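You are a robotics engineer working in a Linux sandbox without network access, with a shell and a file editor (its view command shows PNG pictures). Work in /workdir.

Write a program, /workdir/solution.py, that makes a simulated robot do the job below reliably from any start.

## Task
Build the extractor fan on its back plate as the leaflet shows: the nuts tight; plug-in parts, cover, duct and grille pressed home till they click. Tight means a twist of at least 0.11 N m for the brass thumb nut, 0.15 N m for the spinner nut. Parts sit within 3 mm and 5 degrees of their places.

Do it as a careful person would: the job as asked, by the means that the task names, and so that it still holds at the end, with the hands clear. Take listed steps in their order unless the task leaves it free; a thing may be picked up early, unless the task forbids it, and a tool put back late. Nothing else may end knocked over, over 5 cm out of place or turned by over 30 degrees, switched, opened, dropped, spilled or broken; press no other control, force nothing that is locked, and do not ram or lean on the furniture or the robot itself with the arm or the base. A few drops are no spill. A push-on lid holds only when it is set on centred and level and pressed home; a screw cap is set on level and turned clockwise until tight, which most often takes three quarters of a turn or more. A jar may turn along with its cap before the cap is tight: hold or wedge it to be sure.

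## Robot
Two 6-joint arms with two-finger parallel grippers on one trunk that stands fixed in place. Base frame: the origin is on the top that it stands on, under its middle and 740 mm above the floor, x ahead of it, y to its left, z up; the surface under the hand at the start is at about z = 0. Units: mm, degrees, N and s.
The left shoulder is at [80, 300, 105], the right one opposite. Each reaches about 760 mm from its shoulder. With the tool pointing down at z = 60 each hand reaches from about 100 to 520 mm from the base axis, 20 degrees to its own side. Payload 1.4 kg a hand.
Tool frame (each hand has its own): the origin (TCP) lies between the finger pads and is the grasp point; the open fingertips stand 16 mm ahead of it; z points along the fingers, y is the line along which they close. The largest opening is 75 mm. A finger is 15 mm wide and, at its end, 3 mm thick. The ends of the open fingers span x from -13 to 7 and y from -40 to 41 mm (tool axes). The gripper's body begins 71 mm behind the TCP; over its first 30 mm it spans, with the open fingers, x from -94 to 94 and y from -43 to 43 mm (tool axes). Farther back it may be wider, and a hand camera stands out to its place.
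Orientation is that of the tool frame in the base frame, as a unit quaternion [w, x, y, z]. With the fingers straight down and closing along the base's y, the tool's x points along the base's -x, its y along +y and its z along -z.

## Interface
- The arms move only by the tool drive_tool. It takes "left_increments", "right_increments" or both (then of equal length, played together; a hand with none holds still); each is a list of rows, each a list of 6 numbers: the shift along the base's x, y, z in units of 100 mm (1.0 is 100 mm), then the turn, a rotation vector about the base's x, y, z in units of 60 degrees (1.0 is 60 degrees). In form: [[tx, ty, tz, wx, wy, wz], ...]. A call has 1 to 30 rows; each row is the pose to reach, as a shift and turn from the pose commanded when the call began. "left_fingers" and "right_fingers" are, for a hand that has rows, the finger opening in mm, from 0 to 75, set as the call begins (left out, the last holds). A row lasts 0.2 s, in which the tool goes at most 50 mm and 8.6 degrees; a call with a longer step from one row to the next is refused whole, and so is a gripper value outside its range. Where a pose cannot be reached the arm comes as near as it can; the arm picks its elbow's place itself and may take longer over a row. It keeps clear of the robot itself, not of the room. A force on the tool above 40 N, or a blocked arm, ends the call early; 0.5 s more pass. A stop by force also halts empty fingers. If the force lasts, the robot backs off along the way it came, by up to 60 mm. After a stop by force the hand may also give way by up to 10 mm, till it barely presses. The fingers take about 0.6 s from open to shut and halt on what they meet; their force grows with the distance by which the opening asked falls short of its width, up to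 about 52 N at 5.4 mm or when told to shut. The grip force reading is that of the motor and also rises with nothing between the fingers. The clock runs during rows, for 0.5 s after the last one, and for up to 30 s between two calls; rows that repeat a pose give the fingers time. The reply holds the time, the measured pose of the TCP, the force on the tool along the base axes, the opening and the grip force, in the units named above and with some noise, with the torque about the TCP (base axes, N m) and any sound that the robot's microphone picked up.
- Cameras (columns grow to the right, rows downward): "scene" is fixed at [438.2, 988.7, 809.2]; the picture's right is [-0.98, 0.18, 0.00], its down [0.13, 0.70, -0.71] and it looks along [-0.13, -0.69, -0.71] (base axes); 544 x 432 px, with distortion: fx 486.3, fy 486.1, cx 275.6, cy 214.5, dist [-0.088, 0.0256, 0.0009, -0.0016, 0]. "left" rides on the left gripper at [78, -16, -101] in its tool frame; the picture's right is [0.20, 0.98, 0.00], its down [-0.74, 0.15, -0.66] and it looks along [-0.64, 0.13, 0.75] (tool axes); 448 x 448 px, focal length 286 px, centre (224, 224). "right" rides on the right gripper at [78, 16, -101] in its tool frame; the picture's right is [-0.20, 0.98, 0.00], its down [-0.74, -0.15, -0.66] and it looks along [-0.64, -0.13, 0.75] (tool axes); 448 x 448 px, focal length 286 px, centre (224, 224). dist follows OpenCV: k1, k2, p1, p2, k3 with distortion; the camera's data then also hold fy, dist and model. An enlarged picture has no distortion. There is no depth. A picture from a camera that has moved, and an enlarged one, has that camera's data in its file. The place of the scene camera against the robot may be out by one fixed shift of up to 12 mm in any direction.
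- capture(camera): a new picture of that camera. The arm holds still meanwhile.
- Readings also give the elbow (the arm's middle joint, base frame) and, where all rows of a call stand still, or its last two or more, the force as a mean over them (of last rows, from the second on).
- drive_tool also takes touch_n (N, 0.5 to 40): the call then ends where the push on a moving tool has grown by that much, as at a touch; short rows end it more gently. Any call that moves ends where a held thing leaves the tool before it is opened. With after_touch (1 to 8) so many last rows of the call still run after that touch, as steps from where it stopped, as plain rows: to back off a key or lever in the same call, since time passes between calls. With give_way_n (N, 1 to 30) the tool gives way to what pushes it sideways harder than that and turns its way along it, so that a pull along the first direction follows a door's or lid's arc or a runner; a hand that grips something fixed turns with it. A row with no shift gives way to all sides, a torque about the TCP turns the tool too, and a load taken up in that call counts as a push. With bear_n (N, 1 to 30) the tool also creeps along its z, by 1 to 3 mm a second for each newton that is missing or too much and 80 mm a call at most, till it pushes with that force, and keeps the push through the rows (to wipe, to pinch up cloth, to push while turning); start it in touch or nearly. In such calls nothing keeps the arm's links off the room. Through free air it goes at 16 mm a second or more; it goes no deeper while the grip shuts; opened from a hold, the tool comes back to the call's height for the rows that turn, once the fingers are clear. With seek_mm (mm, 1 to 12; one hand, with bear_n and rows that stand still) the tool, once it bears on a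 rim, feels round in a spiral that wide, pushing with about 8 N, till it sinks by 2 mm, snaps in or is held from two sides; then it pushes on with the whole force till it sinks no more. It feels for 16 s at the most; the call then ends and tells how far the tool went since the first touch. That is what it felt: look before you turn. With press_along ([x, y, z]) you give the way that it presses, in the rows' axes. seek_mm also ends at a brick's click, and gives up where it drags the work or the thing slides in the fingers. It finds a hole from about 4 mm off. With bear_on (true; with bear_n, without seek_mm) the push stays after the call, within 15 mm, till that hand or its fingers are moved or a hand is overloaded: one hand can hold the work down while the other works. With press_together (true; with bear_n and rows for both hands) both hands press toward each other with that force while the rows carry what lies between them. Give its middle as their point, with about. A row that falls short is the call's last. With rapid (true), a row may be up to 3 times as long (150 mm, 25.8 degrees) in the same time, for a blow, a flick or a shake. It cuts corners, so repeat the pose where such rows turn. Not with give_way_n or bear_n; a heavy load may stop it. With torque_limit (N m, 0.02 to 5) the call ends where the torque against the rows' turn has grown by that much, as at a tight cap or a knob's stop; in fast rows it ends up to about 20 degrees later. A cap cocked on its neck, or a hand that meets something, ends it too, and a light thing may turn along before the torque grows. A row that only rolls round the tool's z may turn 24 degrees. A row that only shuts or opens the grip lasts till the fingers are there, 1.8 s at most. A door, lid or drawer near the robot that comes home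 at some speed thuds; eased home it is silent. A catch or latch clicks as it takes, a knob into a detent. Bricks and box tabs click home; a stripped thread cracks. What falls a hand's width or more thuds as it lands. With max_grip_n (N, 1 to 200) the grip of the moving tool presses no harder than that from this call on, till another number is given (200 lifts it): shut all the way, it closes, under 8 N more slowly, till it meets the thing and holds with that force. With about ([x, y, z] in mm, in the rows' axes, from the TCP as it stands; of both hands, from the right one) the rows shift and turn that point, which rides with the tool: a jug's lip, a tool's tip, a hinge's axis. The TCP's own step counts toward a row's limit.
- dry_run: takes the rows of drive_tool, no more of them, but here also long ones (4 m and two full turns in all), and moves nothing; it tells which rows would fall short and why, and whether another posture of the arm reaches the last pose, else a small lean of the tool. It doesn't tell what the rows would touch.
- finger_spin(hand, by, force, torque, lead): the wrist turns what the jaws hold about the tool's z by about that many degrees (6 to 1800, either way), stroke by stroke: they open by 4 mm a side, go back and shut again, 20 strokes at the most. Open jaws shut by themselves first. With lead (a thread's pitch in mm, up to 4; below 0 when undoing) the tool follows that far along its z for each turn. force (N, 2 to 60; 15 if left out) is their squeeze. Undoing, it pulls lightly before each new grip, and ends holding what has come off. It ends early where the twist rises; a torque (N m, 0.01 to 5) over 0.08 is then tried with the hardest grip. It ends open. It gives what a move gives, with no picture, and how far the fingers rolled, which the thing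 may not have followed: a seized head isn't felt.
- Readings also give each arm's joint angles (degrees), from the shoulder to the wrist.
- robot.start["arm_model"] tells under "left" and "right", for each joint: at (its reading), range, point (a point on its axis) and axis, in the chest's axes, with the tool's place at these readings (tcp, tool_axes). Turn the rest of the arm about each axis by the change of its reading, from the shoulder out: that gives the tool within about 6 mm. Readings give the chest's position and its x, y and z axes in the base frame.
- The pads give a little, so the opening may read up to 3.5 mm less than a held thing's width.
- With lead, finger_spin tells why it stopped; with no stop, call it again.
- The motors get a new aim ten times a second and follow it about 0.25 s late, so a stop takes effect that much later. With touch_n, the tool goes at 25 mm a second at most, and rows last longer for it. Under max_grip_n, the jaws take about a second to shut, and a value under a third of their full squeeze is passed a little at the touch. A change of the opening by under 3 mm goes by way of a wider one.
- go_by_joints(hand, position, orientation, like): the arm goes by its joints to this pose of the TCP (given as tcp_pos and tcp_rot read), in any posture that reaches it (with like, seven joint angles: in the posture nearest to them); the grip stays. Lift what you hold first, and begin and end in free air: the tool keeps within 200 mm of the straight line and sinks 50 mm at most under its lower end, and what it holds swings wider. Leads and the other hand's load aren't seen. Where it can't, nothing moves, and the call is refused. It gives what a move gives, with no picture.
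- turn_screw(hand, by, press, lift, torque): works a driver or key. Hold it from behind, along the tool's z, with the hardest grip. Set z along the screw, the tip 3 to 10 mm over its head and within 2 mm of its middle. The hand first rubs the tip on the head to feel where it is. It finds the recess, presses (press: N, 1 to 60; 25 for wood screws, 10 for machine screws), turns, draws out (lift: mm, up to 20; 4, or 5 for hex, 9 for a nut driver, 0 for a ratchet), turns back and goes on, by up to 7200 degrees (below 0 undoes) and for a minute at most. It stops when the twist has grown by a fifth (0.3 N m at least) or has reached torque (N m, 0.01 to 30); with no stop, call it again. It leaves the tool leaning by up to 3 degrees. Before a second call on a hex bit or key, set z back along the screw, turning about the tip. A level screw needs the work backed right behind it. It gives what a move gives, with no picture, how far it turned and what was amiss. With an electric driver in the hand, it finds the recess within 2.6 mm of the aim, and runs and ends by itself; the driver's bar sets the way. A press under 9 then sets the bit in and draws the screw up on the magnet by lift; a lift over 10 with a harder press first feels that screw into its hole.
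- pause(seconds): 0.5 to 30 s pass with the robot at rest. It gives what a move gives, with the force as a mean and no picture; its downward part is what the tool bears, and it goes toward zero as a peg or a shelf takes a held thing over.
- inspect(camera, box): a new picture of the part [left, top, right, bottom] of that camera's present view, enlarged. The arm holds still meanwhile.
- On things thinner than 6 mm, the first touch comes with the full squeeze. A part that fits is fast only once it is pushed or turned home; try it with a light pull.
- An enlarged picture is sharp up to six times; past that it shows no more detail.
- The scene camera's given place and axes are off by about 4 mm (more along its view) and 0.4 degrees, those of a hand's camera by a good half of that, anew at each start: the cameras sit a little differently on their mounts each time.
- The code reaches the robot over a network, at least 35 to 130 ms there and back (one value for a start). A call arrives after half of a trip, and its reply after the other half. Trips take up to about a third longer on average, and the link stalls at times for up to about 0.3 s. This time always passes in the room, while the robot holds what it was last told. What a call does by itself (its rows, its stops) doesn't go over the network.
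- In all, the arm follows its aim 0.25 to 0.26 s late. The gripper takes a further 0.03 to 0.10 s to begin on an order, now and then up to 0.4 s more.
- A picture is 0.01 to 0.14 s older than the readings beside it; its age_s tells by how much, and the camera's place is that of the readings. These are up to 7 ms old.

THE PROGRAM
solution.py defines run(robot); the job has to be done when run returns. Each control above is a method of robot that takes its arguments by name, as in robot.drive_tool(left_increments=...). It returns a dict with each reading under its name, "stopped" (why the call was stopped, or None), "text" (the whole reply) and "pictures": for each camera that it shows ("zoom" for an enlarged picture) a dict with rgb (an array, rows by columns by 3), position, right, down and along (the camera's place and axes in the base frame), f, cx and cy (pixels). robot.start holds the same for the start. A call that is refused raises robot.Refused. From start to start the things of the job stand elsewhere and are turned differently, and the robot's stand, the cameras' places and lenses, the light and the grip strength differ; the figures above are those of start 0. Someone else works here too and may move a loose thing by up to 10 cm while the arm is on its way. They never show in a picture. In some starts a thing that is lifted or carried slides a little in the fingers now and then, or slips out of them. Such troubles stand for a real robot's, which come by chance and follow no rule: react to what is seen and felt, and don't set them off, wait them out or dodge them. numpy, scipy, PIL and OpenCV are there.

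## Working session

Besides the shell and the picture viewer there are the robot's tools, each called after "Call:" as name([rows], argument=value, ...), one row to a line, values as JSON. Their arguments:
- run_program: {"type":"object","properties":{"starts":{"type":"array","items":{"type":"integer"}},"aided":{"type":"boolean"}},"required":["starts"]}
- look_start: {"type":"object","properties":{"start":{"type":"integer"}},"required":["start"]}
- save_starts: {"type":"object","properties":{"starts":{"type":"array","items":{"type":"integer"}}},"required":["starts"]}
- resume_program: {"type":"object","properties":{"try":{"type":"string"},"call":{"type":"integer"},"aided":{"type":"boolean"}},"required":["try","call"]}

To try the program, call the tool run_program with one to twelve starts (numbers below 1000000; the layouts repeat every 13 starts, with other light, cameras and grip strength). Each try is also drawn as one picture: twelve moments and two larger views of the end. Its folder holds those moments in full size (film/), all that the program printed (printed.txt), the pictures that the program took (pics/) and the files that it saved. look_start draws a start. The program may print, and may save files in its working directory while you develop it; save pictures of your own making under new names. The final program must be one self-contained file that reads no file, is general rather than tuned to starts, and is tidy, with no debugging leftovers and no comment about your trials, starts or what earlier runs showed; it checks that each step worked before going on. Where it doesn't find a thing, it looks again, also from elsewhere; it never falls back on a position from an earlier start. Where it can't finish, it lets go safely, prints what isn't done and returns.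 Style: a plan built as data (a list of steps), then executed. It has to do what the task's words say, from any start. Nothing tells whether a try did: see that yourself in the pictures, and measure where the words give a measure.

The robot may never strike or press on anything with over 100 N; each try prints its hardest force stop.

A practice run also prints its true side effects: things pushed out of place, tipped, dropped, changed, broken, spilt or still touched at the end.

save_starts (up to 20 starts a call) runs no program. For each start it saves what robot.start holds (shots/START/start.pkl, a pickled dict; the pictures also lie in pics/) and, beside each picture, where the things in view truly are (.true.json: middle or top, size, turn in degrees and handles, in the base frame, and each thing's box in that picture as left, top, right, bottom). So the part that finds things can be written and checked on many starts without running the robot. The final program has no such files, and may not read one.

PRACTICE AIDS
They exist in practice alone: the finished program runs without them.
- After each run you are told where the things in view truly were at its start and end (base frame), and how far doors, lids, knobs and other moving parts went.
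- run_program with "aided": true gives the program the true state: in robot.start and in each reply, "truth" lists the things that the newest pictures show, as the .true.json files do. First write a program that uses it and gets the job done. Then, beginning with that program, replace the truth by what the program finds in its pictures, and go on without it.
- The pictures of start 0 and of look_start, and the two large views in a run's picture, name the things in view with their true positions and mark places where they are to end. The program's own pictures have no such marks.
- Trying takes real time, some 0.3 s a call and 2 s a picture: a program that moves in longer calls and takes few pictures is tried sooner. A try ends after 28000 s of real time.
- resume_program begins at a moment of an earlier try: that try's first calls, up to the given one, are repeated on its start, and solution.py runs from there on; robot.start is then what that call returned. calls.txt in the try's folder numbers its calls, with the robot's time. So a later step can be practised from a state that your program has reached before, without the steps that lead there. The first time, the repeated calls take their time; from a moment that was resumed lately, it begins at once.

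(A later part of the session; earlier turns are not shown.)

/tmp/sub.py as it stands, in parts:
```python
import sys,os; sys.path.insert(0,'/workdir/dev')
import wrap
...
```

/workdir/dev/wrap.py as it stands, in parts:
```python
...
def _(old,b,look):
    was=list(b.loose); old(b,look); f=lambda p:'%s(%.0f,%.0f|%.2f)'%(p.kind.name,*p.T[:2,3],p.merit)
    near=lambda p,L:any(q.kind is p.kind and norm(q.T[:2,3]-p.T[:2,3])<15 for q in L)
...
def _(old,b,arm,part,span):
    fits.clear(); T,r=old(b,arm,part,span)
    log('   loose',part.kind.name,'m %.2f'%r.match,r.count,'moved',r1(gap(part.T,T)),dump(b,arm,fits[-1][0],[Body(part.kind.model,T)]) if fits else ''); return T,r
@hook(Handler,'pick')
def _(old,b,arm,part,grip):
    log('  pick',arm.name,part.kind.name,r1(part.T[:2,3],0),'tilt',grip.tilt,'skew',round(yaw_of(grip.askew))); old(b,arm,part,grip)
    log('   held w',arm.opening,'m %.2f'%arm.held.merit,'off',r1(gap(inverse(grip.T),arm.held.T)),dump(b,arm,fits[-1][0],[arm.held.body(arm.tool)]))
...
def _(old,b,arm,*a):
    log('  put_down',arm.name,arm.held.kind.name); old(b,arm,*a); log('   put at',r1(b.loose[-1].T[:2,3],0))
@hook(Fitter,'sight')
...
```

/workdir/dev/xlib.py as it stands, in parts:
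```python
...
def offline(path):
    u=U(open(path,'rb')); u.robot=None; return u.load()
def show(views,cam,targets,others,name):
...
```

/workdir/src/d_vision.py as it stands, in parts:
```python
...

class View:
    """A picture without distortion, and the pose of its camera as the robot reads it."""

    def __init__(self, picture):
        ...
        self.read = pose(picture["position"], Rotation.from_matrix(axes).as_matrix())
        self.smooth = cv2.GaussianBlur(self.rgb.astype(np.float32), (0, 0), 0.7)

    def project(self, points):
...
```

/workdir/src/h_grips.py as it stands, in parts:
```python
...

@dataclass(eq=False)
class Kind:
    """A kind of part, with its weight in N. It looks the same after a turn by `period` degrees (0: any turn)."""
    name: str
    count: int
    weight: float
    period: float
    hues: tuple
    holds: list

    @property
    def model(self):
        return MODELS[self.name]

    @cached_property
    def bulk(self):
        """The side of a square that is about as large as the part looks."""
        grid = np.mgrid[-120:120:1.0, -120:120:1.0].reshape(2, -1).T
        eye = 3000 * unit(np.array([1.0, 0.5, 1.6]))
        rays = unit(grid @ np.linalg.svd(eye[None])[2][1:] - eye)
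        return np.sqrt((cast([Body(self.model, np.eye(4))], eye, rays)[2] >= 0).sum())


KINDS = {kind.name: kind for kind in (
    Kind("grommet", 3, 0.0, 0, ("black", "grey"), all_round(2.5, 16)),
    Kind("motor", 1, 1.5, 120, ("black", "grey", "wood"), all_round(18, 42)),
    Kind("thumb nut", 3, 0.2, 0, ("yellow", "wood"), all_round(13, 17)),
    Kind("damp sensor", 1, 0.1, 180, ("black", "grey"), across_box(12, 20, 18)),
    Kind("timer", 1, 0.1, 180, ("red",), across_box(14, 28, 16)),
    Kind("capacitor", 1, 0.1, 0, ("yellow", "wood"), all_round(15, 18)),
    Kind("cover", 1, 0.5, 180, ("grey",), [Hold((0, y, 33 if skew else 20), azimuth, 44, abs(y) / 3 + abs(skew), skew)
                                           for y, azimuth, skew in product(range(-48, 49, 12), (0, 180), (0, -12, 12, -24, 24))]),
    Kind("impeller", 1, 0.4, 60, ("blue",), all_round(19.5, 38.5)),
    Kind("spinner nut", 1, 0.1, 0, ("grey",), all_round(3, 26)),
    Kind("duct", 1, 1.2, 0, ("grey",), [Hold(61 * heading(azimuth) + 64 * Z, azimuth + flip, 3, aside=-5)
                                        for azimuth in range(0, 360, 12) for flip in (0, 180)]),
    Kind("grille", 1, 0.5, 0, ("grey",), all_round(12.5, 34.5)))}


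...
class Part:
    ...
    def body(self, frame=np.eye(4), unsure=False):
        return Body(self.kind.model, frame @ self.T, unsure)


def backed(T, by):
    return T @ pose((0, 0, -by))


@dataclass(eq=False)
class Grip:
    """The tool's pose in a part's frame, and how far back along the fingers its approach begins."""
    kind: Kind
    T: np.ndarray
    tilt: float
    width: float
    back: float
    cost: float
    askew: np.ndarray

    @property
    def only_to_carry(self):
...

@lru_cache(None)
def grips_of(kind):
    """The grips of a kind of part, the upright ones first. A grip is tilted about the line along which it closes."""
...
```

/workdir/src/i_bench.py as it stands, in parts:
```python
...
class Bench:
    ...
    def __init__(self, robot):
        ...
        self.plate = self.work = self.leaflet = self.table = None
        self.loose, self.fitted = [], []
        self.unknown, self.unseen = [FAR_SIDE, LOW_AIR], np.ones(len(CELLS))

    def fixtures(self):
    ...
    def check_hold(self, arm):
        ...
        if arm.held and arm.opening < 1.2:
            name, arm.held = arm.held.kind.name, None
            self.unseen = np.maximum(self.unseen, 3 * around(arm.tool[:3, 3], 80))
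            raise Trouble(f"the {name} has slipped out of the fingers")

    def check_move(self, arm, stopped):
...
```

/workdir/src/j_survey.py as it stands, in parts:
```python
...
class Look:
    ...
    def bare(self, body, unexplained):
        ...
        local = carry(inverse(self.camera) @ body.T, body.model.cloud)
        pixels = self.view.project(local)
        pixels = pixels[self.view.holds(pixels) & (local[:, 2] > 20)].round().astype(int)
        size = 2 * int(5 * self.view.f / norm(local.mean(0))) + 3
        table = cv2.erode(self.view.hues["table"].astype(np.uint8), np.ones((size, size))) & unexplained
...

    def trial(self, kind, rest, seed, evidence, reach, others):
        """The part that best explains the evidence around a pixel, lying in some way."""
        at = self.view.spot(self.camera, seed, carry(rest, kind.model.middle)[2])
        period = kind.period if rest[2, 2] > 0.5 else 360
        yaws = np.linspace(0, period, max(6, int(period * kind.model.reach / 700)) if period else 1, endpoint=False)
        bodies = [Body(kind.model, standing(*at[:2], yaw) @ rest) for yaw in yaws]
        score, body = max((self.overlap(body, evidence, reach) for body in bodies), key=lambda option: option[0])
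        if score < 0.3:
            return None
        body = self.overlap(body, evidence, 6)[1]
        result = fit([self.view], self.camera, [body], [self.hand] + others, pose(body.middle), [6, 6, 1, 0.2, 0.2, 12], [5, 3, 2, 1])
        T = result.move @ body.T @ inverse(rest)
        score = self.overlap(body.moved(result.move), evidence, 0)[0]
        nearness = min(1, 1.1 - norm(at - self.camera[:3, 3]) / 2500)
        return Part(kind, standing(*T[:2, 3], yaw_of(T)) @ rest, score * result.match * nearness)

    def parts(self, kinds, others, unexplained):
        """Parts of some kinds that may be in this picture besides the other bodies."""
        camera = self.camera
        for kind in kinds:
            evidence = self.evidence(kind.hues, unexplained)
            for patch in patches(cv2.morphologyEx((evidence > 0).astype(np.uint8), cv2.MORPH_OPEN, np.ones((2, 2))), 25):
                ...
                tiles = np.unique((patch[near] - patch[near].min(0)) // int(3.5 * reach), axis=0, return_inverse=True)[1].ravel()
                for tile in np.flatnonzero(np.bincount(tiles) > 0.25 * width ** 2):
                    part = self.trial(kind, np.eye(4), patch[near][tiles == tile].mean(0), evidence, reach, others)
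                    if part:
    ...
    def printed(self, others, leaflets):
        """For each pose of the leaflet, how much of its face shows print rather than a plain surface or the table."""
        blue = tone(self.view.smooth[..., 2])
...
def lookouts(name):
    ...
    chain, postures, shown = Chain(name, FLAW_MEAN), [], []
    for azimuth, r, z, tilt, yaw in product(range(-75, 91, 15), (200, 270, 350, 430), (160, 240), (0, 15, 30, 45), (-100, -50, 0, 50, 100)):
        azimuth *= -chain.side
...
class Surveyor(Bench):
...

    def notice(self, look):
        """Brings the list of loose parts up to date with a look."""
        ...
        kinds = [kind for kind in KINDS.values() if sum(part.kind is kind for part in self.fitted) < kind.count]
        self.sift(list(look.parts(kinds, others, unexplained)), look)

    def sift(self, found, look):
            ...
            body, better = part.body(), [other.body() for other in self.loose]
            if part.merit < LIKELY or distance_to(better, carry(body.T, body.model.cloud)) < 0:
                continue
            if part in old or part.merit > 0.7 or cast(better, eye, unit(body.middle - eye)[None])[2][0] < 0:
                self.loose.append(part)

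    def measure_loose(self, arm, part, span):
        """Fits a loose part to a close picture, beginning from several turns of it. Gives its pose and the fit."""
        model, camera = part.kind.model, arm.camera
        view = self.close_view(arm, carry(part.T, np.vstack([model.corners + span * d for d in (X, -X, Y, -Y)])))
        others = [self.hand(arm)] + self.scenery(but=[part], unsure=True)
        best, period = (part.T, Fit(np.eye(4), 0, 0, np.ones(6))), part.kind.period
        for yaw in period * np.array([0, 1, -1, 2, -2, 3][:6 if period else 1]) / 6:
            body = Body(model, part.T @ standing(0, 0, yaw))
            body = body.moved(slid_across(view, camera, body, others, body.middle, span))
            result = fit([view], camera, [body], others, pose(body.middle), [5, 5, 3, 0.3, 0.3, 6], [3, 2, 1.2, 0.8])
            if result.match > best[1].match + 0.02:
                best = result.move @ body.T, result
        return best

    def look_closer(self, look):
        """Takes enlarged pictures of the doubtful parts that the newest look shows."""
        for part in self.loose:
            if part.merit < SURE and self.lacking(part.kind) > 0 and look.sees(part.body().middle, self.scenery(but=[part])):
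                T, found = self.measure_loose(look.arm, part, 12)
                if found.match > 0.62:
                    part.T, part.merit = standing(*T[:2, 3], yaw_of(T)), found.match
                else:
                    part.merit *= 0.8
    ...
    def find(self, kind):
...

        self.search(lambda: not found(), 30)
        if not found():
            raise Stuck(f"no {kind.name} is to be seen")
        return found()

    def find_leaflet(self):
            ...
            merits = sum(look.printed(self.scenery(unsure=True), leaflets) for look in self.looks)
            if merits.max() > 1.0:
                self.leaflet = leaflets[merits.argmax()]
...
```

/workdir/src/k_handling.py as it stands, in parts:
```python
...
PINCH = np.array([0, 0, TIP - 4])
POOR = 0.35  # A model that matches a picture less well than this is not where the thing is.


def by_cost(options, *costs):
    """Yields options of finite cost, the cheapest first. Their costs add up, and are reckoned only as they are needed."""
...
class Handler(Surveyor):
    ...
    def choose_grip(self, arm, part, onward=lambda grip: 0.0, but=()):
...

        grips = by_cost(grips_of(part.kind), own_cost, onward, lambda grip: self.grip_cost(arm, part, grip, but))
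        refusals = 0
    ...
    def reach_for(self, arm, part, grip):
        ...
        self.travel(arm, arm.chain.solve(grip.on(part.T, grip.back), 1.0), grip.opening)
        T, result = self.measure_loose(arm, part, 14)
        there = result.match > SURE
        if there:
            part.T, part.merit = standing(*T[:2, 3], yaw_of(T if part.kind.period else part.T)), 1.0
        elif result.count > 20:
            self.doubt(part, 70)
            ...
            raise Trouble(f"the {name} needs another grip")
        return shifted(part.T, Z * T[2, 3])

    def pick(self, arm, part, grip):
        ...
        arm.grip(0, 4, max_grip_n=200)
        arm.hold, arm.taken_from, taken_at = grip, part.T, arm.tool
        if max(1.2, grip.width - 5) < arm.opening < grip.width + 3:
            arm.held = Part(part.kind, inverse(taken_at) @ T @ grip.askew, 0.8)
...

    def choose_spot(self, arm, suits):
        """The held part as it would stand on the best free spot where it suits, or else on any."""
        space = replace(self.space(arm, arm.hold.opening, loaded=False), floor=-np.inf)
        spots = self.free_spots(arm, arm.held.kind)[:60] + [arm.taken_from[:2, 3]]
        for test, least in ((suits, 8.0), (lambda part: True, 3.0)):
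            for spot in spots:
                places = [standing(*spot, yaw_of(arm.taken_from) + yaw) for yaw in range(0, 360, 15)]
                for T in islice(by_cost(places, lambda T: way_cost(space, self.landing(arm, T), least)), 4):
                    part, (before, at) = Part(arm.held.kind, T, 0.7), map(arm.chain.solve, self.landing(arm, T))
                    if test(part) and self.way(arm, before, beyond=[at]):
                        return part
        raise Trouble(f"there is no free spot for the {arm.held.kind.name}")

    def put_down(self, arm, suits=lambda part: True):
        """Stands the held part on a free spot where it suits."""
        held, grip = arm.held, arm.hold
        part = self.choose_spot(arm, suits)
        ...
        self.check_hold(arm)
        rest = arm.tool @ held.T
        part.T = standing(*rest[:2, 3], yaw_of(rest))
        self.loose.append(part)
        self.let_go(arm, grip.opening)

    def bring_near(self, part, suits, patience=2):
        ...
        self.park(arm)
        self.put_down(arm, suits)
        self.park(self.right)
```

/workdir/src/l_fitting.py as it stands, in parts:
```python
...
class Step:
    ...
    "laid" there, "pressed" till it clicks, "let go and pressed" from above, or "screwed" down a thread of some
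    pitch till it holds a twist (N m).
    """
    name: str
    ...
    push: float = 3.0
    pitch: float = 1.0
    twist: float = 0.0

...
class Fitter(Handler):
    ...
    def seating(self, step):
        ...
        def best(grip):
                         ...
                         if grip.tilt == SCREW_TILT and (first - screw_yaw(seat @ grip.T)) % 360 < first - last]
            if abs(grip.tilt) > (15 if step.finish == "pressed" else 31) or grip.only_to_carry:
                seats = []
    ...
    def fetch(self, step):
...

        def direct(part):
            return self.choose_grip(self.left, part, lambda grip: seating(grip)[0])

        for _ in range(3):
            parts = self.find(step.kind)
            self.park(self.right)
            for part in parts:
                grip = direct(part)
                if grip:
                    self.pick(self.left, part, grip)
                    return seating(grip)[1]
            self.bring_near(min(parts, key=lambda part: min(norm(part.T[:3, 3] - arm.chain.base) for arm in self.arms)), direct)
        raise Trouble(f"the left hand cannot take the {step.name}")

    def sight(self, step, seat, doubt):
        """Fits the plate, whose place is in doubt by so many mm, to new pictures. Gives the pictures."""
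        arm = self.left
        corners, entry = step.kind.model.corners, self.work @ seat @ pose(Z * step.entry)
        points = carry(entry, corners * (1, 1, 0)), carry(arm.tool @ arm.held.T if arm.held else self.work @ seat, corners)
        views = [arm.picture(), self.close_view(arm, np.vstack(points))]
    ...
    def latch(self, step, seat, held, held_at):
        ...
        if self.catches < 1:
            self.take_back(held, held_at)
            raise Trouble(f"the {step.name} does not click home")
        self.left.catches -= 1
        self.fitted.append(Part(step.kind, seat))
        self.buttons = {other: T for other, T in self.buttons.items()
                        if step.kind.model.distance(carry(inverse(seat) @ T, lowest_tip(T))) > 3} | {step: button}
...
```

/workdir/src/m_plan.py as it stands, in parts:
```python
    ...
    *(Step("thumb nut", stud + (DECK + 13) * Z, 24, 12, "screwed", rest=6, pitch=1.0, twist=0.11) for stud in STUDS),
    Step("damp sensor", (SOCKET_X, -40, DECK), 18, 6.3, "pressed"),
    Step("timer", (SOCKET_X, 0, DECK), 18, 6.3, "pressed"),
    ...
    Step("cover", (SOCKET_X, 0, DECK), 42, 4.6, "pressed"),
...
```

```bash
cd /workdir; cp -r src backup/src_044; cat > /tmp/e1.py <<'E'
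import sys; sys.path.insert(0,'/workdir/dev')
from sub import sub,cut
# exposure
sub('d_','''        self.smooth = cv2.GaussianBlur(self.rgb.astype(np.float32), (0, 0), 0.7)
''','''        gain = max(1.0, 50 / max(float(np.percentile(self.rgb[..., 1], 75)), 1.0))
        self.smooth = cv2.GaussianBlur(gain * self.rgb.astype(np.float32), (0, 0), 0.7 * gain ** 0.25)
''')
sub('d_','''    count: int
    spread: np.ndarray
''','''    count: int
    spread: np.ndarray

    def convinces(self, caution):
        """Whether the match is better than chance would give with so many edge points."""
        return self.match > POOR + caution / np.sqrt(self.count + 1)
''')
sub('k_','''POOR = 0.35  # A model that matches a picture less well than this is not where the thing is.
''','')
sub('d_','''

class View:''','''POOR = 0.35  # A model that matches a picture less well than this is not where the thing is.


class View:''')
# leaflet
sub('j_','''"""For each pose of the leaflet, how much of its face shows print rather than a plain surface or the table."""''',
 '''"""For each pose of the leaflet, how much of the picture shows print on its face, less what shows none."""''')
sub('j_','''        pixels = self.view.project(local)
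        return (self.view.sample(pixels, evidence.astype(np.float32)) * self.view.holds(pixels) * (local[..., 2] > 20)).mean(1)
''','''        pixels, facing = self.view.project(local), unit(np.cross(local[:, 1] - local[:, 0], local[:, -1] - local[:, 0]))
        size = np.maximum(0, (local * facing[:, None]).sum(-1)) * 300 ** 2 / norm(local) ** 3
        return (self.view.sample(pixels, evidence.astype(np.float32)) * size * self.view.holds(pixels) * (local[..., 2] > 20)).mean(1)
''')
sub('j_','merits.max() > 1.0','merits.max() > 0.3')
sub('j_','(200, 270, 350, 430), (160, 240)','(200, 270, 350, 430, 510), (160, 240)')
# kinds
cut('h_','@dataclass(eq=False)\nclass Kind:','    @cached_property\n    def bulk','''@dataclass(eq=False)
class Kind:
    """A kind of part, with its weight in N. It looks the same after a turn by `period` degrees (0: any turn).

    `falls` are the turns by which it may come to rest when it falls. A reversible part has the same shape upside down.
    """
    name: str
    count: int
    weight: float
    period: float
    hues: tuple
    holds: list
    falls: tuple = ()
    reversible: bool = False

    @property
    def model(self):
        return MODELS[self.name]

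    @property
    def centre(self):
        return self.model.middle * Z

    def resting(self, R, at):
        """The pose of such a part on the table, turned by R and with its centre over a point."""
        return pose((*(at[:2] - R[:2] @ self.centre), -(self.model.corners @ R[2]).min()), R)

    def turns(self, R, least):
        """The turns about the vertical, at least so many, that cover all the ways a part turned by R can look."""
        period = self.period if abs(R[2, 2]) > 0.5 else 180 if self.reversible else 360
        count = max(least, int(period * self.model.reach / 500)) if period else 1
        return [turn(Z * yaw) @ R for yaw in sorted(wrap(np.arange(count) / count, 1) * period, key=abs)]

    def facing(self, T, way):
        """Of a pose and one that looks the same upside down, that in which the part's top points more or less some way."""
        return T @ pose(2 * self.centre, turn(180 * X)) if self.reversible and T[:3, 2] @ way < -0.5 else T

''')
cut('h_','KINDS = {','@dataclass(eq=False)\nclass Part:','''ON_SIDE, ON_END, ON_HEAD = 90 * X, 90 * Y, 180 * X
KINDS = {kind.name: kind for kind in (
    Kind("grommet", 3, 0.0, 0, ("black", "grey"), all_round(2.5, 16), (ON_SIDE,), True),
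    Kind("motor", 1, 1.5, 120, ("black", "grey", "wood"), all_round(18, 42), (112 * X,)),
    Kind("thumb nut", 3, 0.2, 0, ("yellow", "wood"), all_round(13, 17), (ON_SIDE, ON_HEAD)),
    Kind("damp sensor", 1, 0.1, 180, ("black", "grey"), across_box(12, 20, 18), (ON_SIDE, ON_END), True),
    Kind("timer", 1, 0.1, 180, ("red",), across_box(14, 28, 16), (ON_SIDE, ON_END), True),
    Kind("capacitor", 1, 0.1, 0, ("yellow", "wood"), all_round(15, 18), (ON_SIDE, ON_HEAD)),
    Kind("cover", 1, 0.5, 180, ("grey",),
         [Hold((0, y, 33 if skew else 20), azimuth, 44, abs(y) / 3 + abs(skew), skew)
          for y, azimuth, skew in product(range(-48, 49, 12), (0, 180), (0, -12, 12, -24, 24))]),
    Kind("impeller", 1, 0.4, 60, ("blue",), all_round(19.5, 38.5)),
    Kind("spinner nut", 1, 0.1, 0, ("grey",), all_round(3, 26), (ON_SIDE, ON_HEAD)),
    Kind("duct", 1, 1.2, 0, ("grey",), [Hold(61 * heading(azimuth) + 64 * Z, azimuth + flip, 3, aside=-5)
                                        for azimuth in range(0, 360, 12) for flip in (0, 180)], (ON_SIDE,), True),
    Kind("grille", 1, 0.5, 0, ("grey",), all_round(12.5, 34.5)))}


''')
sub('h_','''        return Body(self.kind.model, frame @ self.T, unsure)
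''','''        return Body(self.kind.model, frame @ self.T, unsure)

    @property
    def centre(self):
        return carry(self.T, self.kind.centre)

    @property
    def upright(self):
        return self.T[2, 2] > 0.5

    def settled(self, T):
        """The pose that the part has if it is slid and turned on the table toward a pose."""
        yaw = yaw_of(T @ inverse(self.T)) if self.kind.period or abs(self.T[2, 2]) < 0.5 else 0
        return self.kind.resting(turn(Z * yaw) @ self.T[:3, :3], carry(T, self.kind.centre))
''')
sub('h_','''    """The tool's pose in a part's frame, and how far back along the fingers its approach begins."""''','''    """The tool's pose in a part's frame, and how far back along the fingers its approach begins.

    A part that has fallen over is turned by `righting`, in its own frame, before it is put down again.
    """''')
sub('h_','''    askew: np.ndarray
''','''    askew: np.ndarray
    righting: np.ndarray = None
''')
cut('h_','@lru_cache(None)\ndef grips_of',None,'''def tilted_grips(kind, hold, up):
    """The grips at a hold on a part in whose frame `up` points up. A grip is tilted about the line along which it closes."""
    closing, at, fallen = heading(hold.azimuth), np.array(hold.at, float), up[2] < 0.5
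    if fallen:
        at[2] = max(at[2], kind.centre[2]) if up[2] > -0.5 or not kind.reversible else 2 * kind.centre[2] - at[2]
    for tilt in TILTS if abs(closing @ up) < 0.01 and not (fallen and hold.skew) else ():
        R = np.c_[np.cross(closing, up), closing, up] @ turn(Y * tilt) @ DOWN
        tcp = at - R @ (hold.aside, 0, TIP - 4)
        tcp += up * (at @ up - 5 * fallen - min((tcp + R @ (x, 0, TIP)) @ up for x in (FINGER[0][1], 7)))
        back = min(((kind.model.corners - at) @ up).max() + 15, 38) / -(R[:, 2] @ up)
        askew = pose(at, turn(Z * hold.skew)) @ inverse(pose(at))
        yield Grip(kind, pose(tcp, R), tilt, hold.width, back, abs(tilt) + hold.cost + 100 * fallen, askew)


def righted(grip, up):
    """Versions of a grip on a fallen part that stand it upright or, from its head, lay it on its side."""
    closing = grip.T[:3, 1]
    for angle in (-90, 90) if up[2] < -0.5 else [np.degrees(np.arctan2(np.cross(Z, up) @ closing, up[2]))]:
        if min(TILTS) <= grip.tilt + angle <= max(TILTS):
            yield replace(grip, cost=grip.cost - 100 + abs(grip.tilt + angle), righting=turn(closing * angle))


@lru_cache(None)
def grips_of(kind, up=(0, 0, 1)):
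    """The grips of a kind of part, the best first."""
    up = unit(np.array(up, float))
    grips = [grip for hold in kind.holds for grip in tilted_grips(kind, hold, up)]
    if up[2] < 0.5:
        grips += [version for grip in grips for version in righted(grip, up)]
    return sorted(grips, key=lambda grip: grip.cost)
''')
# bench
sub('i_','''        self.loose, self.fitted = [], []
''','''        self.loose, self.fitted = [], []
        self.fallen = {}  # For each kind of part that may have fallen over: where its top is thought to point.
''')
sub('i_','''            name, arm.held = arm.held.kind.name, None
            self.unseen = np.maximum(self.unseen, 3 * around(arm.tool[:3, 3], 80))
            raise Trouble(f"the {name} has slipped out of the fingers")
''','''            kind, arm.held = arm.held.kind, None
            self.fallen[kind], self.unseen = Z, np.maximum(self.unseen, 3 * around(arm.tool[:3, 3], 120))
            raise Trouble(f"the {kind.name} has slipped out of the fingers")
''')
# survey
cut('j_','    def trial(','    def parts(','''    def trial(self, kind, rest, seed, evidence, reach, others):
        """The part that best explains the evidence around a pixel, if it rests on the table with some turn."""
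        at = self.view.spot(self.camera, seed, Part(kind, kind.resting(rest, Z)).centre[2])
        bodies = [Body(kind.model, kind.resting(R, at)) for R in kind.turns(rest, 6)]
        score, body = max((self.overlap(body, evidence, reach) for body in bodies), key=lambda option: option[0])
        if score < 0.3:
            return None
        body = self.overlap(body, evidence, 6)[1]
        result = fit([self.view], self.camera, [body], [self.hand] + others, pose(body.middle), [6, 6, 1, 0.2, 0.2, 12], [5, 3, 2, 1])
        score = self.overlap(body.moved(result.move), evidence, 0)[0]
        nearness = min(1, 1.1 - norm(at - self.camera[:3, 3]) / 2500)
        part = Part(kind, body.T)
        return Part(kind, part.settled(result.move @ body.T), score * result.match * nearness * (1 if part.upright else 0.9))

''')
sub('j_','''    def parts(self, kinds, others, unexplained):
        """Parts of some kinds that may be in this picture besides the other bodies."""
        camera = self.camera
        for kind in kinds:
''','''    def parts(self, rests, others):
        """Parts that may be in this picture besides the other bodies; rests gives the turns that each kind may have."""
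        camera, unexplained = self.camera, self.unexplained(others)
        for kind in rests:
''')
sub('j_','''                for tile in np.flatnonzero(np.bincount(tiles) > 0.25 * width ** 2):
                    part = self.trial(kind, np.eye(4), patch''','''                for tile, rest in product(np.flatnonzero(np.bincount(tiles) > 0.25 * width ** 2), rests[kind]):
                    part = self.trial(kind, rest, patch''')
sub('j_','''    def notice(self, look):''','''    def rests(self, kind):
        """The turns with which a part of a kind may rest on the table."""
        return [np.eye(3)] + [turn(fall) for fall in kind.falls if kind in self.fallen]

    def notice(self, look):''')
sub('j_','''        self.sift(list(look.parts(kinds, others, unexplained)), look)
''','''        self.sift(list(look.parts({kind: self.rests(kind) for kind in kinds}, others)), look)
        others += [part.body(unsure=True) for part in self.loose if part.merit >= SURE]
        self.sift(list(look.parts({kind: self.rests(kind) for kind in kinds if self.lacking(kind) > 0}, others)), look)
''')
sub('j_','''            if part.merit < LIKELY or distance_to(better, carry(body.T, body.model.cloud)) < 0:
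                continue
''','''            twins = [other for other in self.loose if other.kind is part.kind and norm(other.centre - part.centre) < part.kind.bulk / 2]
            if part.merit < LIKELY or twins or distance_to(better, carry(body.T, body.model.cloud)) < 0:
                continue
''')
cut('j_','    def measure_loose(','    def look_closer(','''    def measure_loose(self, arm, part, span):
        """Fits a loose part to a close picture, in all the ways that it may rest. Gives it as it is seen, and the fit."""
        kind, camera = part.kind, arm.camera
        view = self.close_view(arm, np.vstack([carry(part.T, kind.model.corners) + span * d for d in (X, -X, Y, -Y)]))
        others = [self.hand(arm)] + self.scenery(but=[part], unsure=True)
        best, pixel = (part.T, part.T, Fit(np.eye(4), 0, 0, np.ones(6))), view.project(carry(inverse(camera), part.centre))
        rests = [part.T[:3, :3]] + [rest for rest in self.rests(kind) if kind in self.fallen and rest[2] @ part.T[2, :3] < 0.99]
        for R in (R for rest in rests for R in kind.turns(rest, 6)):
            height = Part(kind, kind.resting(R, Z)).centre[2]
            body = Body(kind.model, kind.resting(R, view.spot(camera, pixel, height)))
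            body = body.moved(slid_across(view, camera, body, others, body.middle, span))
            result = fit([view], camera, [body], others, pose(body.middle), [5, 5, 3, 0.3, 0.3, 6], [3, 2, 1.2, 0.8])
            if result.match > best[2].match + 0.02:
                best = body.T, result.move @ body.T, result
        T = Part(kind, best[0]).settled(best[1])
        rise = carry(best[1], kind.centre)[2] - carry(T, kind.centre)[2]
        return kind.facing(T, part.T[:3, 2]), rise, best[2]

''')
sub('j_','"""Fits a loose part to a close picture, in all the ways that it may rest. Gives it as it is seen, and the fit."""','''"""Fits a loose part to a close picture, in all the ways that it may rest.

        Gives its pose on the table, how much higher than that it is seen, and the fit.
        """''')
sub('j_','''                T, found = self.measure_loose(look.arm, part, 12)
                if found.match > 0.62:
                    part.T, part.merit = standing(*T[:2, 3], yaw_of(T)), found.match
''','''                T, _, found = self.measure_loose(look.arm, part, 12)
                if found.convinces(2.4):
                    part.T, part.merit = T, max(found.match, SURE)
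''')
sub('j_','''        self.search(lambda: not found(), 30)
        if not found():
            raise Stuck(f"no {kind.name} is to be seen")
        return found()
''','''        self.search(lambda: not found(), 4)
        if not found():
            self.fallen.setdefault(kind, Z)
        self.search(lambda: not found(), 30)
        for part in found():
            part.T = kind.facing(part.T, self.fallen.get(kind, Z))
        return found()
''')
# handling
sub('k_','''        grips = by_cost(grips_of(part.kind), own_cost,''','''        grips = by_cost(grips_of(part.kind, tuple(part.T[2, :3].round(4) + 0.0)), own_cost,''')
sub('k_','''        T, result = self.measure_loose(arm, part, 14)
        there = result.match > SURE
        if there:
            part.T, part.merit = standing(*T[:2, 3], yaw_of(T if part.kind.period else part.T)), 1.0
''','''        T, rise, result = self.measure_loose(arm, part, 14)
        there = result.convinces(1.3)
        if there:
            part.T, part.merit = T, 1.0
''')
sub('k_','return shifted(part.T, Z * T[2, 3])','return shifted(T, Z * rise)')
sub('k_','''        arm.hold, arm.taken_from, taken_at = grip, part.T, arm.tool
''','''        arm.hold, arm.taken_from, taken_at = grip, part, arm.tool
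''')
cut('k_','    def choose_spot(','    def put_down(','''    def choose_spot(self, arm, suits):
        """The held part as it would rest on the best free spot where it suits, or else on any; righted, if the grip allows."""
        kind, before = arm.held.kind, arm.taken_from.T[:3, :3]
        space = replace(self.space(arm, arm.hold.opening, loaded=False), floor=-np.inf)
        spots = self.free_spots(arm, kind)[:60] + [arm.taken_from.centre]
        rest = before if arm.hold.righting is None else before @ arm.hold.righting
        for R, test, least in ((rest, suits, 8.0), (rest, lambda part: True, 3.0), (before, lambda part: True, 3.0)):
            for spot in spots:
                places = [kind.resting(turn(Z * yaw) @ R, spot) for yaw in range(0, 360, 15)]
                for T in islice(by_cost(places, lambda T: way_cost(space, self.landing(arm, T), least)), 4):
                    part, (above, at) = Part(kind, T, 0.7), map(arm.chain.solve, self.landing(arm, T))
                    if test(part) and self.way(arm, above, beyond=[at]):
                        return part
        raise Trouble(f"there is no free spot for the {kind.name}")

''')
sub('k_','''        rest = arm.tool @ held.T
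        part.T = standing(*rest[:2, 3], yaw_of(rest))
        self.loose.append(part)
        self.let_go(arm, grip.opening)
''','''        part.T = part.settled(arm.tool @ held.T)
        self.loose.append(part)
        self.let_go(arm, grip.opening)
        return part
''')
sub('k_','''        self.put_down(arm, suits)
        self.park(self.right)''','''        top = self.put_down(arm, suits).T[:3, 2]
        if part.kind in self.fallen:
            self.fallen[part.kind] = top
        self.park(self.right)''')
# fitting
sub('l_','''    pitch: float = 1.0
''','''    tilt: float = 31.0
    pitch: float = 1.0
''')
sub('l_','''    pitch till it holds a twist (N m).
''','''    pitch till it holds a twist (N m). The hand leans by `tilt` degrees at the most.
''')
sub('l_','abs(grip.tilt) > (15 if step.finish == "pressed" else 31)','abs(grip.tilt) > step.tilt')
sub('m_','6.3, "pressed")','6.3, "pressed", tilt=15)',0); sub('m_','4.6, "pressed")','4.6, "pressed", tilt=15)')
cut('l_','        def direct(part):','    def sight(','''        def direct(part):
            return part.upright and self.choose_grip(self.left, part, lambda grip: seating(grip)[0])

        def handy(part):
            return direct(part) or not part.upright and any(
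                self.choose_grip(arm, part, lambda grip: np.inf if grip.righting is None else 0.0) for arm in self.arms)

        for _ in range(6):
            parts = self.find(step.kind) or self.uncover(step.kind)
            self.park(self.right)
            for part in parts:
                grip = direct(part)
                if grip:
                    self.pick(self.left, part, grip)
                    return seating(grip)[1]
            self.bring_near(min(parts, key=lambda part: min(norm(part.centre - arm.chain.base) for arm in self.arms)), handy)
        raise Trouble(f"the left hand cannot take the {step.name}")

''')
open('/workdir/src/k_handling.py','a').write('''
    def uncover(self, kind):
        """Finds the loose parts of a kind after the largest part, which may hide one, has been moved."""
        for large in sorted(self.loose, key=lambda part: -part.kind.bulk)[:1]:
            self.unseen = np.maximum(self.unseen, 3 * around(large.centre, 100))
            self.bring_near(large, lambda moved: norm(moved.centre - large.centre) > 150)
        parts = self.find(kind)
        if not parts:
            raise Stuck(f"no {kind.name} is to be seen")
        return parts
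''')
sub('l_','''            self.take_back(held, held_at)
            raise Trouble(f"the {step.name} does not click home")
''','''            self.take_back(held, held_at)
            if step.kind in self.fallen:
                self.fallen[step.kind] = -Z
            raise Trouble(f"the {step.name} does not click home")
''')
s=open('/workdir/dev/wrap.py').read()
s=s.replace("fits.clear(); T,r=old(b,arm,part,span)","fits.clear(); T,rise,r=old(b,arm,part,span)").replace("r1(gap(part.T,T)),dump(b,arm,fits[-1][0],[Body(part.kind.model,T)]) if fits else ''); return T,r","r1(gap(part.T,T)),'rise %.1f'%rise,'up',r1(T[2,:3]),dump(b,arm,fits[-1][0],[Body(part.kind.model,shifted(T,rise*Z))]) if fits else ''); return T,rise,r")
s=s.replace("old(b,arm,*a); log('   put at',r1(b.loose[-1].T[:2,3],0))","p=old(b,arm,*a); log('   put at',r1(p.T[:2,3],0),'up',r1(p.T[2,:3]),[t for t in tru(arm,p.kind.name.split()[-1]) if norm(t[0]-p.centre)<40]); return p")
s=s.replace("'skew',round(yaw_of(grip.askew)))","'skew',round(yaw_of(grip.askew)),*(() if part.upright else ('up',r1(part.T[2,:3]),'righting',grip.righting is not None)))")
s=s.replace("f=lambda p:'%s(%.0f,%.0f|%.2f)'%(p.kind.name,*p.T[:2,3],p.merit)","f=lambda p:'%s(%.0f,%.0f|%.2f)'%(p.kind.name,*p.T[:2,3],p.merit)+('' if p.upright else 'up%s'%r1(p.T[2,:3]))")
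open('/workdir/dev/wrap.py','w').write(s)
s=open('/workdir/dev/xlib.py').read()
s=s.replace("u=U(open(path,'rb')); u.robot=None; return u.load()","u=U(open(path,'rb')); u.robot=None; b=u.load(); b.__dict__.setdefault('fallen',{}); return b")
open('/workdir/dev/xlib.py','w').write(s)
E
python /tmp/e1.py; cat > dev/build.py <<'E'
import sys; sys.path.insert(0,'/workdir/dev'); import lib
open('/workdir/solution.py','w').write(lib.source())
E
grep -n "taken_from\|tilt_of\|wrap(" src/*.py | cut -c1-140
cat > /tmp/t.py <<'E'
import sys,glob; sys.path.insert(0,'/workdir/dev')
from xlib import *
import importlib.util
for k in KINDS.values():
    for f in list(k.falls)+([180*X] if k.reversible else []):
        T=k.resting(turn(f),Z); up=tuple(T[2,:3].round(4)+0.0); g=grips_of(k,up); r=[x for x in g if x.righting is not None]
        ok=[x for x in r if x.fits]
        print(k.name,f,'h %.1f'%Part(k,T).centre[2],len(g),len(r),len(ok),sorted({x.tilt for x in ok}),{tuple(((T[:3,:3]@x.righting)[2]).round(2)+0.0) for x in ok if abs(x.T[0,1])>.99 or abs(x.T[1,1])>.99},
          'tip z', sorted({round(carry(T@x.T,lowest_tip(T@x.T))[2],1) for x in ok})[:1],'land tip',sorted({round(carry(L@x.T,lowest_tip(L@x.T))[2]) for x in ok for L in [k.resting(T[:3,:3]@x.righting,Z)]}),
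          'land tilt',sorted({round(np.degrees(np.arccos(-(L@x.T)[2,2]))) for x in ok for L in [k.resting(T[:3,:3]@x.righting,Z)]}))
E
python /tmp/t.py | sed 's/np.float64//g'
```

```text
src/a_geometry.py:90:def tilt_of(T):
src/a_geometry.py:94:def wrap(angle, period=360.0):
src/e_arm.py:115:        self.held = self.hold = self.taken_from = None
src/h_grips.py:61:        return [turn(Z * yaw) @ R for yaw in sorted(wrap(np.arange(count) / count, 1) * period, key=abs)]
src/k_handling.py:142:        arm.hold, arm.taken_from, taken_at = grip, part, arm.tool
src/k_handling.py:191:        kind, before = arm.held.kind, arm.taken_from.T[:3, :3]
src/k_handling.py:193:        spots = self.free_spots(arm, kind)[:60] + [arm.taken_from.centre]
grommet [90.  0.  0.] h 8.0 42 8 8 [-62, -56, -50, -44, 31, 38, 44, 50] {((0.0), (0.0), (1.0))} tip z [(3.0)] land tip [-3, -2, -1] land tilt [28, 34, 40, 46, 52, 59]
grommet [180.   0.   0.] h 5.0 750 240 240 [-62, -56, -50, -44, 31, 38, 44, 50] {((0.99), (-0.1), (0.0)), ((0.0), (1.0), (0.0)), ((0.0), (-1.0), (0.0)), ((-0.99), (-0.1), (0.0)), ((-0.99), (0.1), (0.0)), ((0.99), (0.1), (0.0))} tip z [(-2.5)] land tip [0, 1, 2] land tilt [28, 34, 40, 46, 52, 59]
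motor [112.   0.   0.] h 18.2 36 2 2 [-62, 50] {((0.0), (0.0), (1.0))} tip z [(13.2)] land tip [30, 31] land tilt [50, 62]
thumb nut [90.  0.  0.] h 8.4 42 8 8 [-62, -56, -50, -44, 31, 38, 44, 50] {((0.0), (0.0), (1.0))} tip z [(3.4)] land tip [5, 6, 7] land tilt [28, 34, 40, 46, 52, 59]
thumb nut [180.   0.   0.] h 11.0 750 240 240 [-62, -56, -50, -44, 31, 38, 44, 50] {((0.99), (-0.1), (0.0)), ((0.0), (1.0), (0.0)), ((0.0), (-1.0), (0.0)), ((-0.99), (-0.1), (0.0)), ((-0.99), (0.1), (0.0)), ((0.99), (0.1), (0.0))} tip z [(4.0)] land tip [0, 1, 2] land tilt [28, 34, 40, 46, 52, 59]
damp sensor [90.  0.  0.] h 9.0 42 8 8 [-62, -56, -50, -44, 31, 38, 44, 50] {((0.0), (0.0), (1.0))} tip z [(4.0)] land tip [5, 6, 7] land tilt [28, 34, 40, 46, 52, 59]
damp sensor [ 0. 90.  0.] h 10.0 42 8 8 [-62, -56, -50, -44, 31, 38, 44, 50] {((0.0), (0.0), (1.0))} tip z [(5.0)] land tip [5, 6, 7] land tilt [28, 34, 40, 46, 52, 59]
damp sensor [180.   0.   0.] h 13.0 100 32 32 [-62, -56, -50, -44, 31, 38, 44, 50] {((1.0), (0.0), (0.0)), ((-1.0), (0.0), (0.0)), ((0.0), (-1.0), (0.0)), ((0.0), (1.0), (0.0))} tip z [(7.0)] land tip [1, 2, 3, 4] land tilt [28, 34, 40, 46, 52, 59]
timer [90.  0.  0.] h 8.0 42 8 8 [-62, -56, -50, -44, 31, 38, 44, 50] {((0.0), (0.0), (1.0))} tip z [(3.0)] land tip [7, 8, 9] land tilt [28, 34, 40, 46, 52, 59]
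timer [ 0. 90.  0.] h 14.0 42 8 8 [-62, -56, -50, -44, 31, 38, 44, 50] {((0.0), (0.0), (1.0))} tip z [(9.0)] land tip [7, 8, 9] land tilt [28, 34, 40, 46, 52, 59]
timer [180.   0.   0.] h 15.0 100 32 32 [-62, -56, -50, -44, 31, 38, 44, 50] {((1.0), (0.0), (0.0)), ((-1.0), (0.0), (0.0)), ((0.0), (-1.0), (0.0)), ((0.0), (1.0), (0.0))} tip z [(9.0)] land tip [0, 1, 2, 6, 7, 8] land tilt [28, 34, 40, 46, 52, 59]
capacitor [90.  0.  0.] h 9.0 42 8 8 [-62, -56, -50, -44, 31, 38, 44, 50] {((0.0), (0.0), (1.0))} tip z [(4.0)] land tip [8, 9, 10] land tilt [28, 34, 40, 46, 52, 59]
capacitor [180.   0.   0.] h 16.1 750 240 240 [-62, -56, -50, -44, 31, 38, 44, 50] {((0.99), (-0.1), (0.0)), ((0.0), (1.0), (0.0)), ((0.0), (-1.0), (0.0)), ((-0.99), (-0.1), (0.0)), ((-0.99), (0.1), (0.0)), ((0.99), (0.1), (0.0))} tip z [(11.0)] land tip [1, 2, 3] land tilt [28, 34, 40, 46, 52, 59]
spinner nut [90.  0.  0.] h 13.0 42 8 8 [-62, -56, -50, -44, 31, 38, 44, 50] {((0.0), (0.0), (1.0))} tip z [(8.0)] land tip [2, 3, 4] land tilt [28, 34, 40, 46, 52, 59]
spinner nut [180.   0.   0.] h 10.0 750 240 240 [-62, -56, -50, -44, 31, 38, 44, 50] {((0.99), (-0.1), (0.0)), ((0.0), (1.0), (0.0)), ((0.0), (-1.0), (0.0)), ((-0.99), (-0.1), (0.0)), ((-0.99), (0.1), (0.0)), ((0.99), (0.1), (0.0))} tip z [(5.0)] land tip [5, 6, 7] land tilt [28, 34, 40, 46, 52, 59]
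duct [90.  0.  0.] h 62.5 84 16 2 [50] {((0.0), (0.0), (1.0))} tip z [(57.5)] land tip [53] land tilt [40]
duct [180.   0.   0.] h 46.0 1500 480 0 [] set() tip z [] land tip [] land tilt []
```

```bash
cd /workdir; cat > /tmp/e2.py <<'E'
import sys; sys.path.insert(0,'/workdir/dev')
from sub import sub,cut
sub('h_','max(at[2], kind.centre[2]) if up[2] > -0.5 or not kind.reversible else 2 * kind.centre[2] - at[2]','max(at[2], kind.centre[2])')
sub('h_','for flip in (0, 180)], (ON_SIDE,), True)','for flip in (0, 180)], (ON_SIDE,))')
sub('k_','''        grips = by_cost(grips_of(part.kind, tuple(part.T[2, :3].round(4) + 0.0)), own_cost, onward, lambda grip: self.grip_cost(arm, part, grip, but))
''','''        grips = by_cost(grips_of(part.kind, tuple(part.T[2, :3].round(4) + 0.0)), own_cost, onward,
                        lambda grip: self.righting_cost(arm, part, grip), lambda grip: self.grip_cost(arm, part, grip, but))
''')
sub('k_','''    def choose_grip(''','''    def righting_cost(self, arm, part, grip):
        """The cost of putting a part down on a bare table after a grip has righted it."""
        if grip.righting is None:
            return 0.0
        space = replace(self.space(arm, grip.opening, loaded=False), bodies=[])
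        places = [part.kind.resting(turn(Z * yaw) @ part.T[:3, :3] @ grip.righting, arm.chain.base + reach * X)
                  for yaw in range(0, 360, 30) for reach in (280, 380)]
        return min(way_cost(space, [T @ grip.T], 3.0) for T in places)

    def choose_grip(''')
E
python /tmp/e2.py
cat > dev/feas2.py <<'E'
"""Offline: can fallen parts be righted?"""
from xlib import *
import mock
b=offline('/workdir/runs/044_start%s/s00.state'%sys.argv[1]); r=mock.Robot(0); b.robot=r
for a in b.arms: a.robot=r; a.q=a.sent=a.aim=PARKED.copy(); a.held=None
rng=np.random.default_rng(1)
for name in sys.argv[2:]:
  k=KINDS[name.replace('_',' ')]
  for f in list(k.falls)+([180*X] if k.reversible and k.period else []):
    out=[]; t=time.time()
    for n in range(10):
        while True:
            xy=rng.uniform((120,-200),(520,480)); p=Part(k,k.resting(turn(Z*rng.uniform(0,360))@turn(f),xy),.8)
            if distance_to(b.scenery(),carry(p.T,k.model.cloud))>10 and min(norm(p.centre-a.chain.base) for a in b.arms)>170: break
        def handy(part): return part.upright or any(b.choose_grip(arm, part, lambda grip: np.inf if grip.righting is None else 0.0) for arm in b.arms)
        s=''
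        for j in range(4):
            b.loose.append(p); arm,g=b.choose_hand(p); b.loose.remove(p)
            if not g: s+=' NOGRIP'; break
            s+=' %s%d%s'%(arm.name[0],g.tilt,'R' if g.righting is not None else 'c')
            arm.held=Part(k,inverse(g.T)); arm.hold=g; arm.taken_from=p
            try: p=b.choose_spot(arm,handy)
            except Trouble: s+=' NOSPOT'; break
            finally: arm.held=None
            if p.upright: break
        out.append(s.strip()+('' if p.upright else '!'))
    print(name,f,'%.0fs'%(time.time()-t),' | '.join(out),flush=True)
E
cd dev; (python feas2.py 45 grommet thumb_nut motor duct > /tmp/f1.txt 2>&1 &  python feas2.py 46 damp_sensor capacitor spinner_nut > /tmp/f2.txt 2>&1; wait); cat /tmp/f1.txt /tmp/f2.txt
```

```text
Still running in the background as job /tmp/bash_jobs.1000/13a4fa5bd6ef (pid 11195).
```

```bash
cat /tmp/f1.txt /tmp/f2.txt
```

```text
(no output)
```

```bash
kill -- -$(cat /tmp/bash_jobs.1000/13a4fa5bd6ef/pid); cd /workdir/dev; sed -i "s|            s+=' %s%d%s'%(arm.name\[0\],g.tilt,'R' if g.righting is not None else 'c')|&; VERB and print(s,np.round(p.centre),'%.1f'%(time.time()-t),flush=True)|; s|^rng=|VERB=os.environ.get('V'); rng=|" feas2.py; V=1 timeout -s INT 60 python feas2.py 45 thumb_nut 2>&1 | tail -40 | cut -c1-160
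```

```text
       ~~~~^^^^^^
  File "/workdir/dev/feas2.py", line 15, in handy
    def handy(part): return part.upright or any(b.choose_grip(arm, part, lambda grip: np.inf if grip.righting is None else 0.0) for arm in b.arms)
                                            ~~~^^^^^^^^^^^^^^^^^^^^^^^^^^^^^^^^^^^^^^^^^^^^^^^^^^^^^^^^^^^^^^^^^^^^^^^^^^^^^^^^^^^^^^^^^^^^^^^^^^^
  File "/workdir/dev/feas2.py", line 15, in <genexpr>
    def handy(part): return part.upright or any(b.choose_grip(arm, part, lambda grip: np.inf if grip.righting is None else 0.0) for arm in b.arms)
                                                ~~~~~~~~~~~~~^^^^^^^^^^^^^^^^^^^^^^^^^^^^^^^^^^^^^^^^^^^^^^^^^^^^^^^^^^^^^^^^^^
  File "/tmp/S_11244.py", line 1879, in choose_grip
    for grip in grips:
                ^^^^^
  File "/tmp/S_11244.py", line 1818, in by_cost
    elif (total := total + costs[stage](options[k])) < np.inf:
                           ~~~~~~~~~~~~^^^^^^^^^^^^
  File "/tmp/S_11244.py", line 1877, in <lambda>
    lambda grip: self.righting_cost(arm, part, grip), lambda grip: self.grip_cost(arm, part, grip, but))
                 ~~~~~~~~~~~~~~~~~~^^^^^^^^^^^^^^^^^
  File "/tmp/S_11244.py", line 1869, in righting_cost
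    return min(way_cost(space, [T @ grip.T], 3.0) for T in places)
  File "/tmp/S_11244.py", line 1869, in <genexpr>
    return min(way_cost(space, [T @ grip.T], 3.0) for T in places)
               ~~~~~~~~^^^^^^^^^^^^^^^^^^^^^^^^^^
  File "/tmp/S_11244.py", line 1836, in way_cost
    clear = min(clear, space.measure(q)[0])
                       ~~~~~~~~~~~~~^^^
  File "/tmp/S_11244.py", line 1052, in measure
    T, balls = self.arm.chain.tool(q), arm_balls(self.arm.chain, q)
               ~~~~~~~~~~~~~~~~~~~^^^
  File "/tmp/S_11244.py", line 699, in tool
    return self.skeleton(q)[1]
           ~~~~~~~~~~~~~^^^
  File "/tmp/S_11244.py", line 693, in skeleton
    points, R = self.bones(q)
                ~~~~~~~~~~^^^
  File "/tmp/S_11244.py", line 679, in bones
    return points, turn(Y * pitch) @ turn(X * self.side * (q[4] - 90)) @ turn(Z * self.side * q[5]) @ DOWN
                                                                         ~~~~^^^^^^^^^^^^^^^^^^^^^^
  File "/tmp/S_11244.py", line 35, in turn
    return cv2.Rodrigues(np.radians(np.asarray(degrees, float)))[0]
           ~~~~~~~~~~~~~^^^^^^^^^^^^^^^^^^^^^^^^^^^^^^^^^^^^^^^^
KeyboardInterrupt
```

```bash
cd /workdir/dev; cat > /tmp/t.py <<'E'
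import sys; sys.path.insert(0,'/workdir/dev')
from xlib import *
import mock
b=offline('/workdir/runs/044_start45/s00.state'); arm=b.left
for a in b.arms: a.q=PARKED.copy()
sp=replace(b.space(arm,32,loaded=False),bodies=[])
for r in (200,300,400,500):
  print('r',r,'   pointing azimuth from outward: -180..180 step 15')
  for tilt in (31,38,44,50,-31,-38,-44,-50,-56,-62):
    s=''
    for az in range(-180,180,15):
        R=turn(Y*tilt)@DOWN; R=turn(Z*(az-np.degrees(np.arctan2(R[1,2],R[0,2]))))@R
        T=pose(arm.chain.base*(1,1,0)+r*X+10*Z-R@PINCH,R); c=way_cost(sp,[T,backed(T,30)],3)
        s+='  .' if c==np.inf else '%3d'%c
    print('%4d'%tilt,s)
E
python /tmp/t.py
```

```text
r 200    pointing azimuth from outward: -180..180 step 15
  31   4  3  3  4  4  4  5  5  6  6  .  .  .  .  .  6  6  5  5  4  4  3  3  3
  38   .  .  .  .  .  .  .  .  .  .  .  .  .  .  .  .  .  .  .  .  .  .  .  .
  44   .  .  .  .  .  .  .  .  .  .  .  .  .  .  .  .  .  .  .  .  .  .  .  .
  50   .  .  .  .  .  .  .  .  .  .  .  .  .  .  .  .  .  .  .  .  .  .  .  .
 -31   .  .  .  .  .  .  7  4  4  3  2  2  2  1  2  3  4  4 10  .  .  .  .  .
 -38   .  .  .  .  .  .  .  5  4  4  3  2  1  2  3  4  4  5  .  .  .  .  .  .
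 -44   .  .  .  .  .  .  . 11  6  5  5  4  3  4  5  6  6 14  .  .  .  .  .  .
 -50   .  .  .  .  .  .  .  .  .  .  .  .  .  .  .  .  .  .  .  .  .  .  .  .
 -56   .  .  .  .  .  .  .  .  .  .  .  .  .  .  .  .  .  .  .  .  .  .  .  .
 -62   .  .  .  .  .  .  .  .  .  .  .  .  .  .  .  .  .  .  .  .  .  .  .  .
r 300    pointing azimuth from outward: -180..180 step 15
  31   .  .  .  .  4  5  5  6  6  .  .  .  .  .  . 12  6  6  5  4  4  .  .  .
  38   .  .  .  .  .  .  .  .  .  .  .  .  .  .  .  .  .  .  .  .  .  .  .  .
  44   .  .  .  .  .  .  .  .  .  .  .  .  .  .  .  .  .  .  .  .  .  .  .  .
  50   .  .  .  .  .  .  .  .  .  .  .  .  .  .  .  .  .  .  .  .  .  .  .  .
 -31   .  .  .  .  .  .  5  4  3  2  2  1  1  1  2  3  3  4  5  .  .  .  .  .
 -38   .  .  .  .  .  .  7  5  4  3  2  2  1  2  2  3  4  5 10  .  .  .  .  .
 -44   .  .  .  .  .  .  .  7  6  5  4  3  3  3  4  5  6  7  .  .  .  .  .  .
 -50   .  .  .  .  .  .  .  .  .  .  .  .  .  .  .  .  .  .  .  .  .  .  .  .
 -56   .  .  .  .  .  .  .  .  .  .  .  .  .  .  .  .  .  .  .  .  .  .  .  .
 -62   .  .  .  .  .  .  .  .  .  .  .  .  .  .  .  .  .  .  .  .  .  .  .  .
r 400    pointing azimuth from outward: -180..180 step 15
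  31   .  .  .  .  . 14  5  6  7  .  .  .  .  .  .  .  7  6  5 14  .  .  .  .
  38   .  .  .  .  .  .  .  .  .  .  .  .  .  .  .  .  .  .  .  .  .  .  .  .
  44   .  .  .  .  .  .  .  .  .  .  .  .  .  .  .  .  .  .  .  .  .  .  .  .
  50   .  .  .  .  .  .  .  .  .  .  .  .  .  .  .  .  .  .  .  .  .  .  .  .
 -31   .  .  .  .  .  .  4  4  3  2  2  1  1  1  2  2  3  4  5  .  .  .  .  .
 -38   .  .  .  .  .  .  5  4  4  3  2  1  1  2  2  3  4  5  5  .  .  .  .  .
 -44   .  .  .  .  .  .  9  6  5  5  4  3  3  3  4  5  5  6 12  .  .  .  .  .
 -50   .  .  .  .  .  .  .  .  .  .  .  .  .  .  .  .  .  .  .  .  .  .  .  .
 -56   .  .  .  .  .  .  .  .  .  .  .  .  .  .  .  .  .  .  .  .  .  .  .  .
 -62   .  .  .  .  .  .  .  .  .  .  .  .  .  .  .  .  .  .  .  .  .  .  .  .
r 500    pointing azimuth from outward: -180..180 step 15
  31   .  .  .  .  .  .  .  9  8  .  .  .  .  .  .  .  7  9  .  .  .  .  .  .
  38   .  .  .  .  .  .  .  .  .  .  .  .  .  .  .  .  .  .  .  .  .  .  .  .
  44   .  .  .  .  .  .  .  .  .  .  .  .  .  .  .  .  .  .  .  .  .  .  .  .
  50   .  .  .  .  .  .  .  .  .  .  .  .  .  .  .  .  .  .  .  .  .  .  .  .
 -31   .  .  .  .  .  .  .  9  5  2  2  1  1  1  2  2  5  9  .  .  .  .  .  .
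 -38   .  .  .  .  .  .  .  9  4  3  2  1  1  2  2  3  4  9  .  .  .  .  .  .
 -44   .  .  .  .  .  .  . 10  5  4  4  3  3  3  4  5  5 10  .  .  .  .  .  .
 -50   .  .  .  .  .  .  .  .  .  .  .  .  .  .  .  .  .  .  .  .  .  .  .  .
 -56   .  .  .  .  .  .  .  .  .  .  .  .  .  .  .  .  .  .  .  .  .  .  .  .
 -62   .  .  .  .  .  .  .  .  .  .  .  .  .  .  .  .  .  .  .  .  .  .  .  .
```

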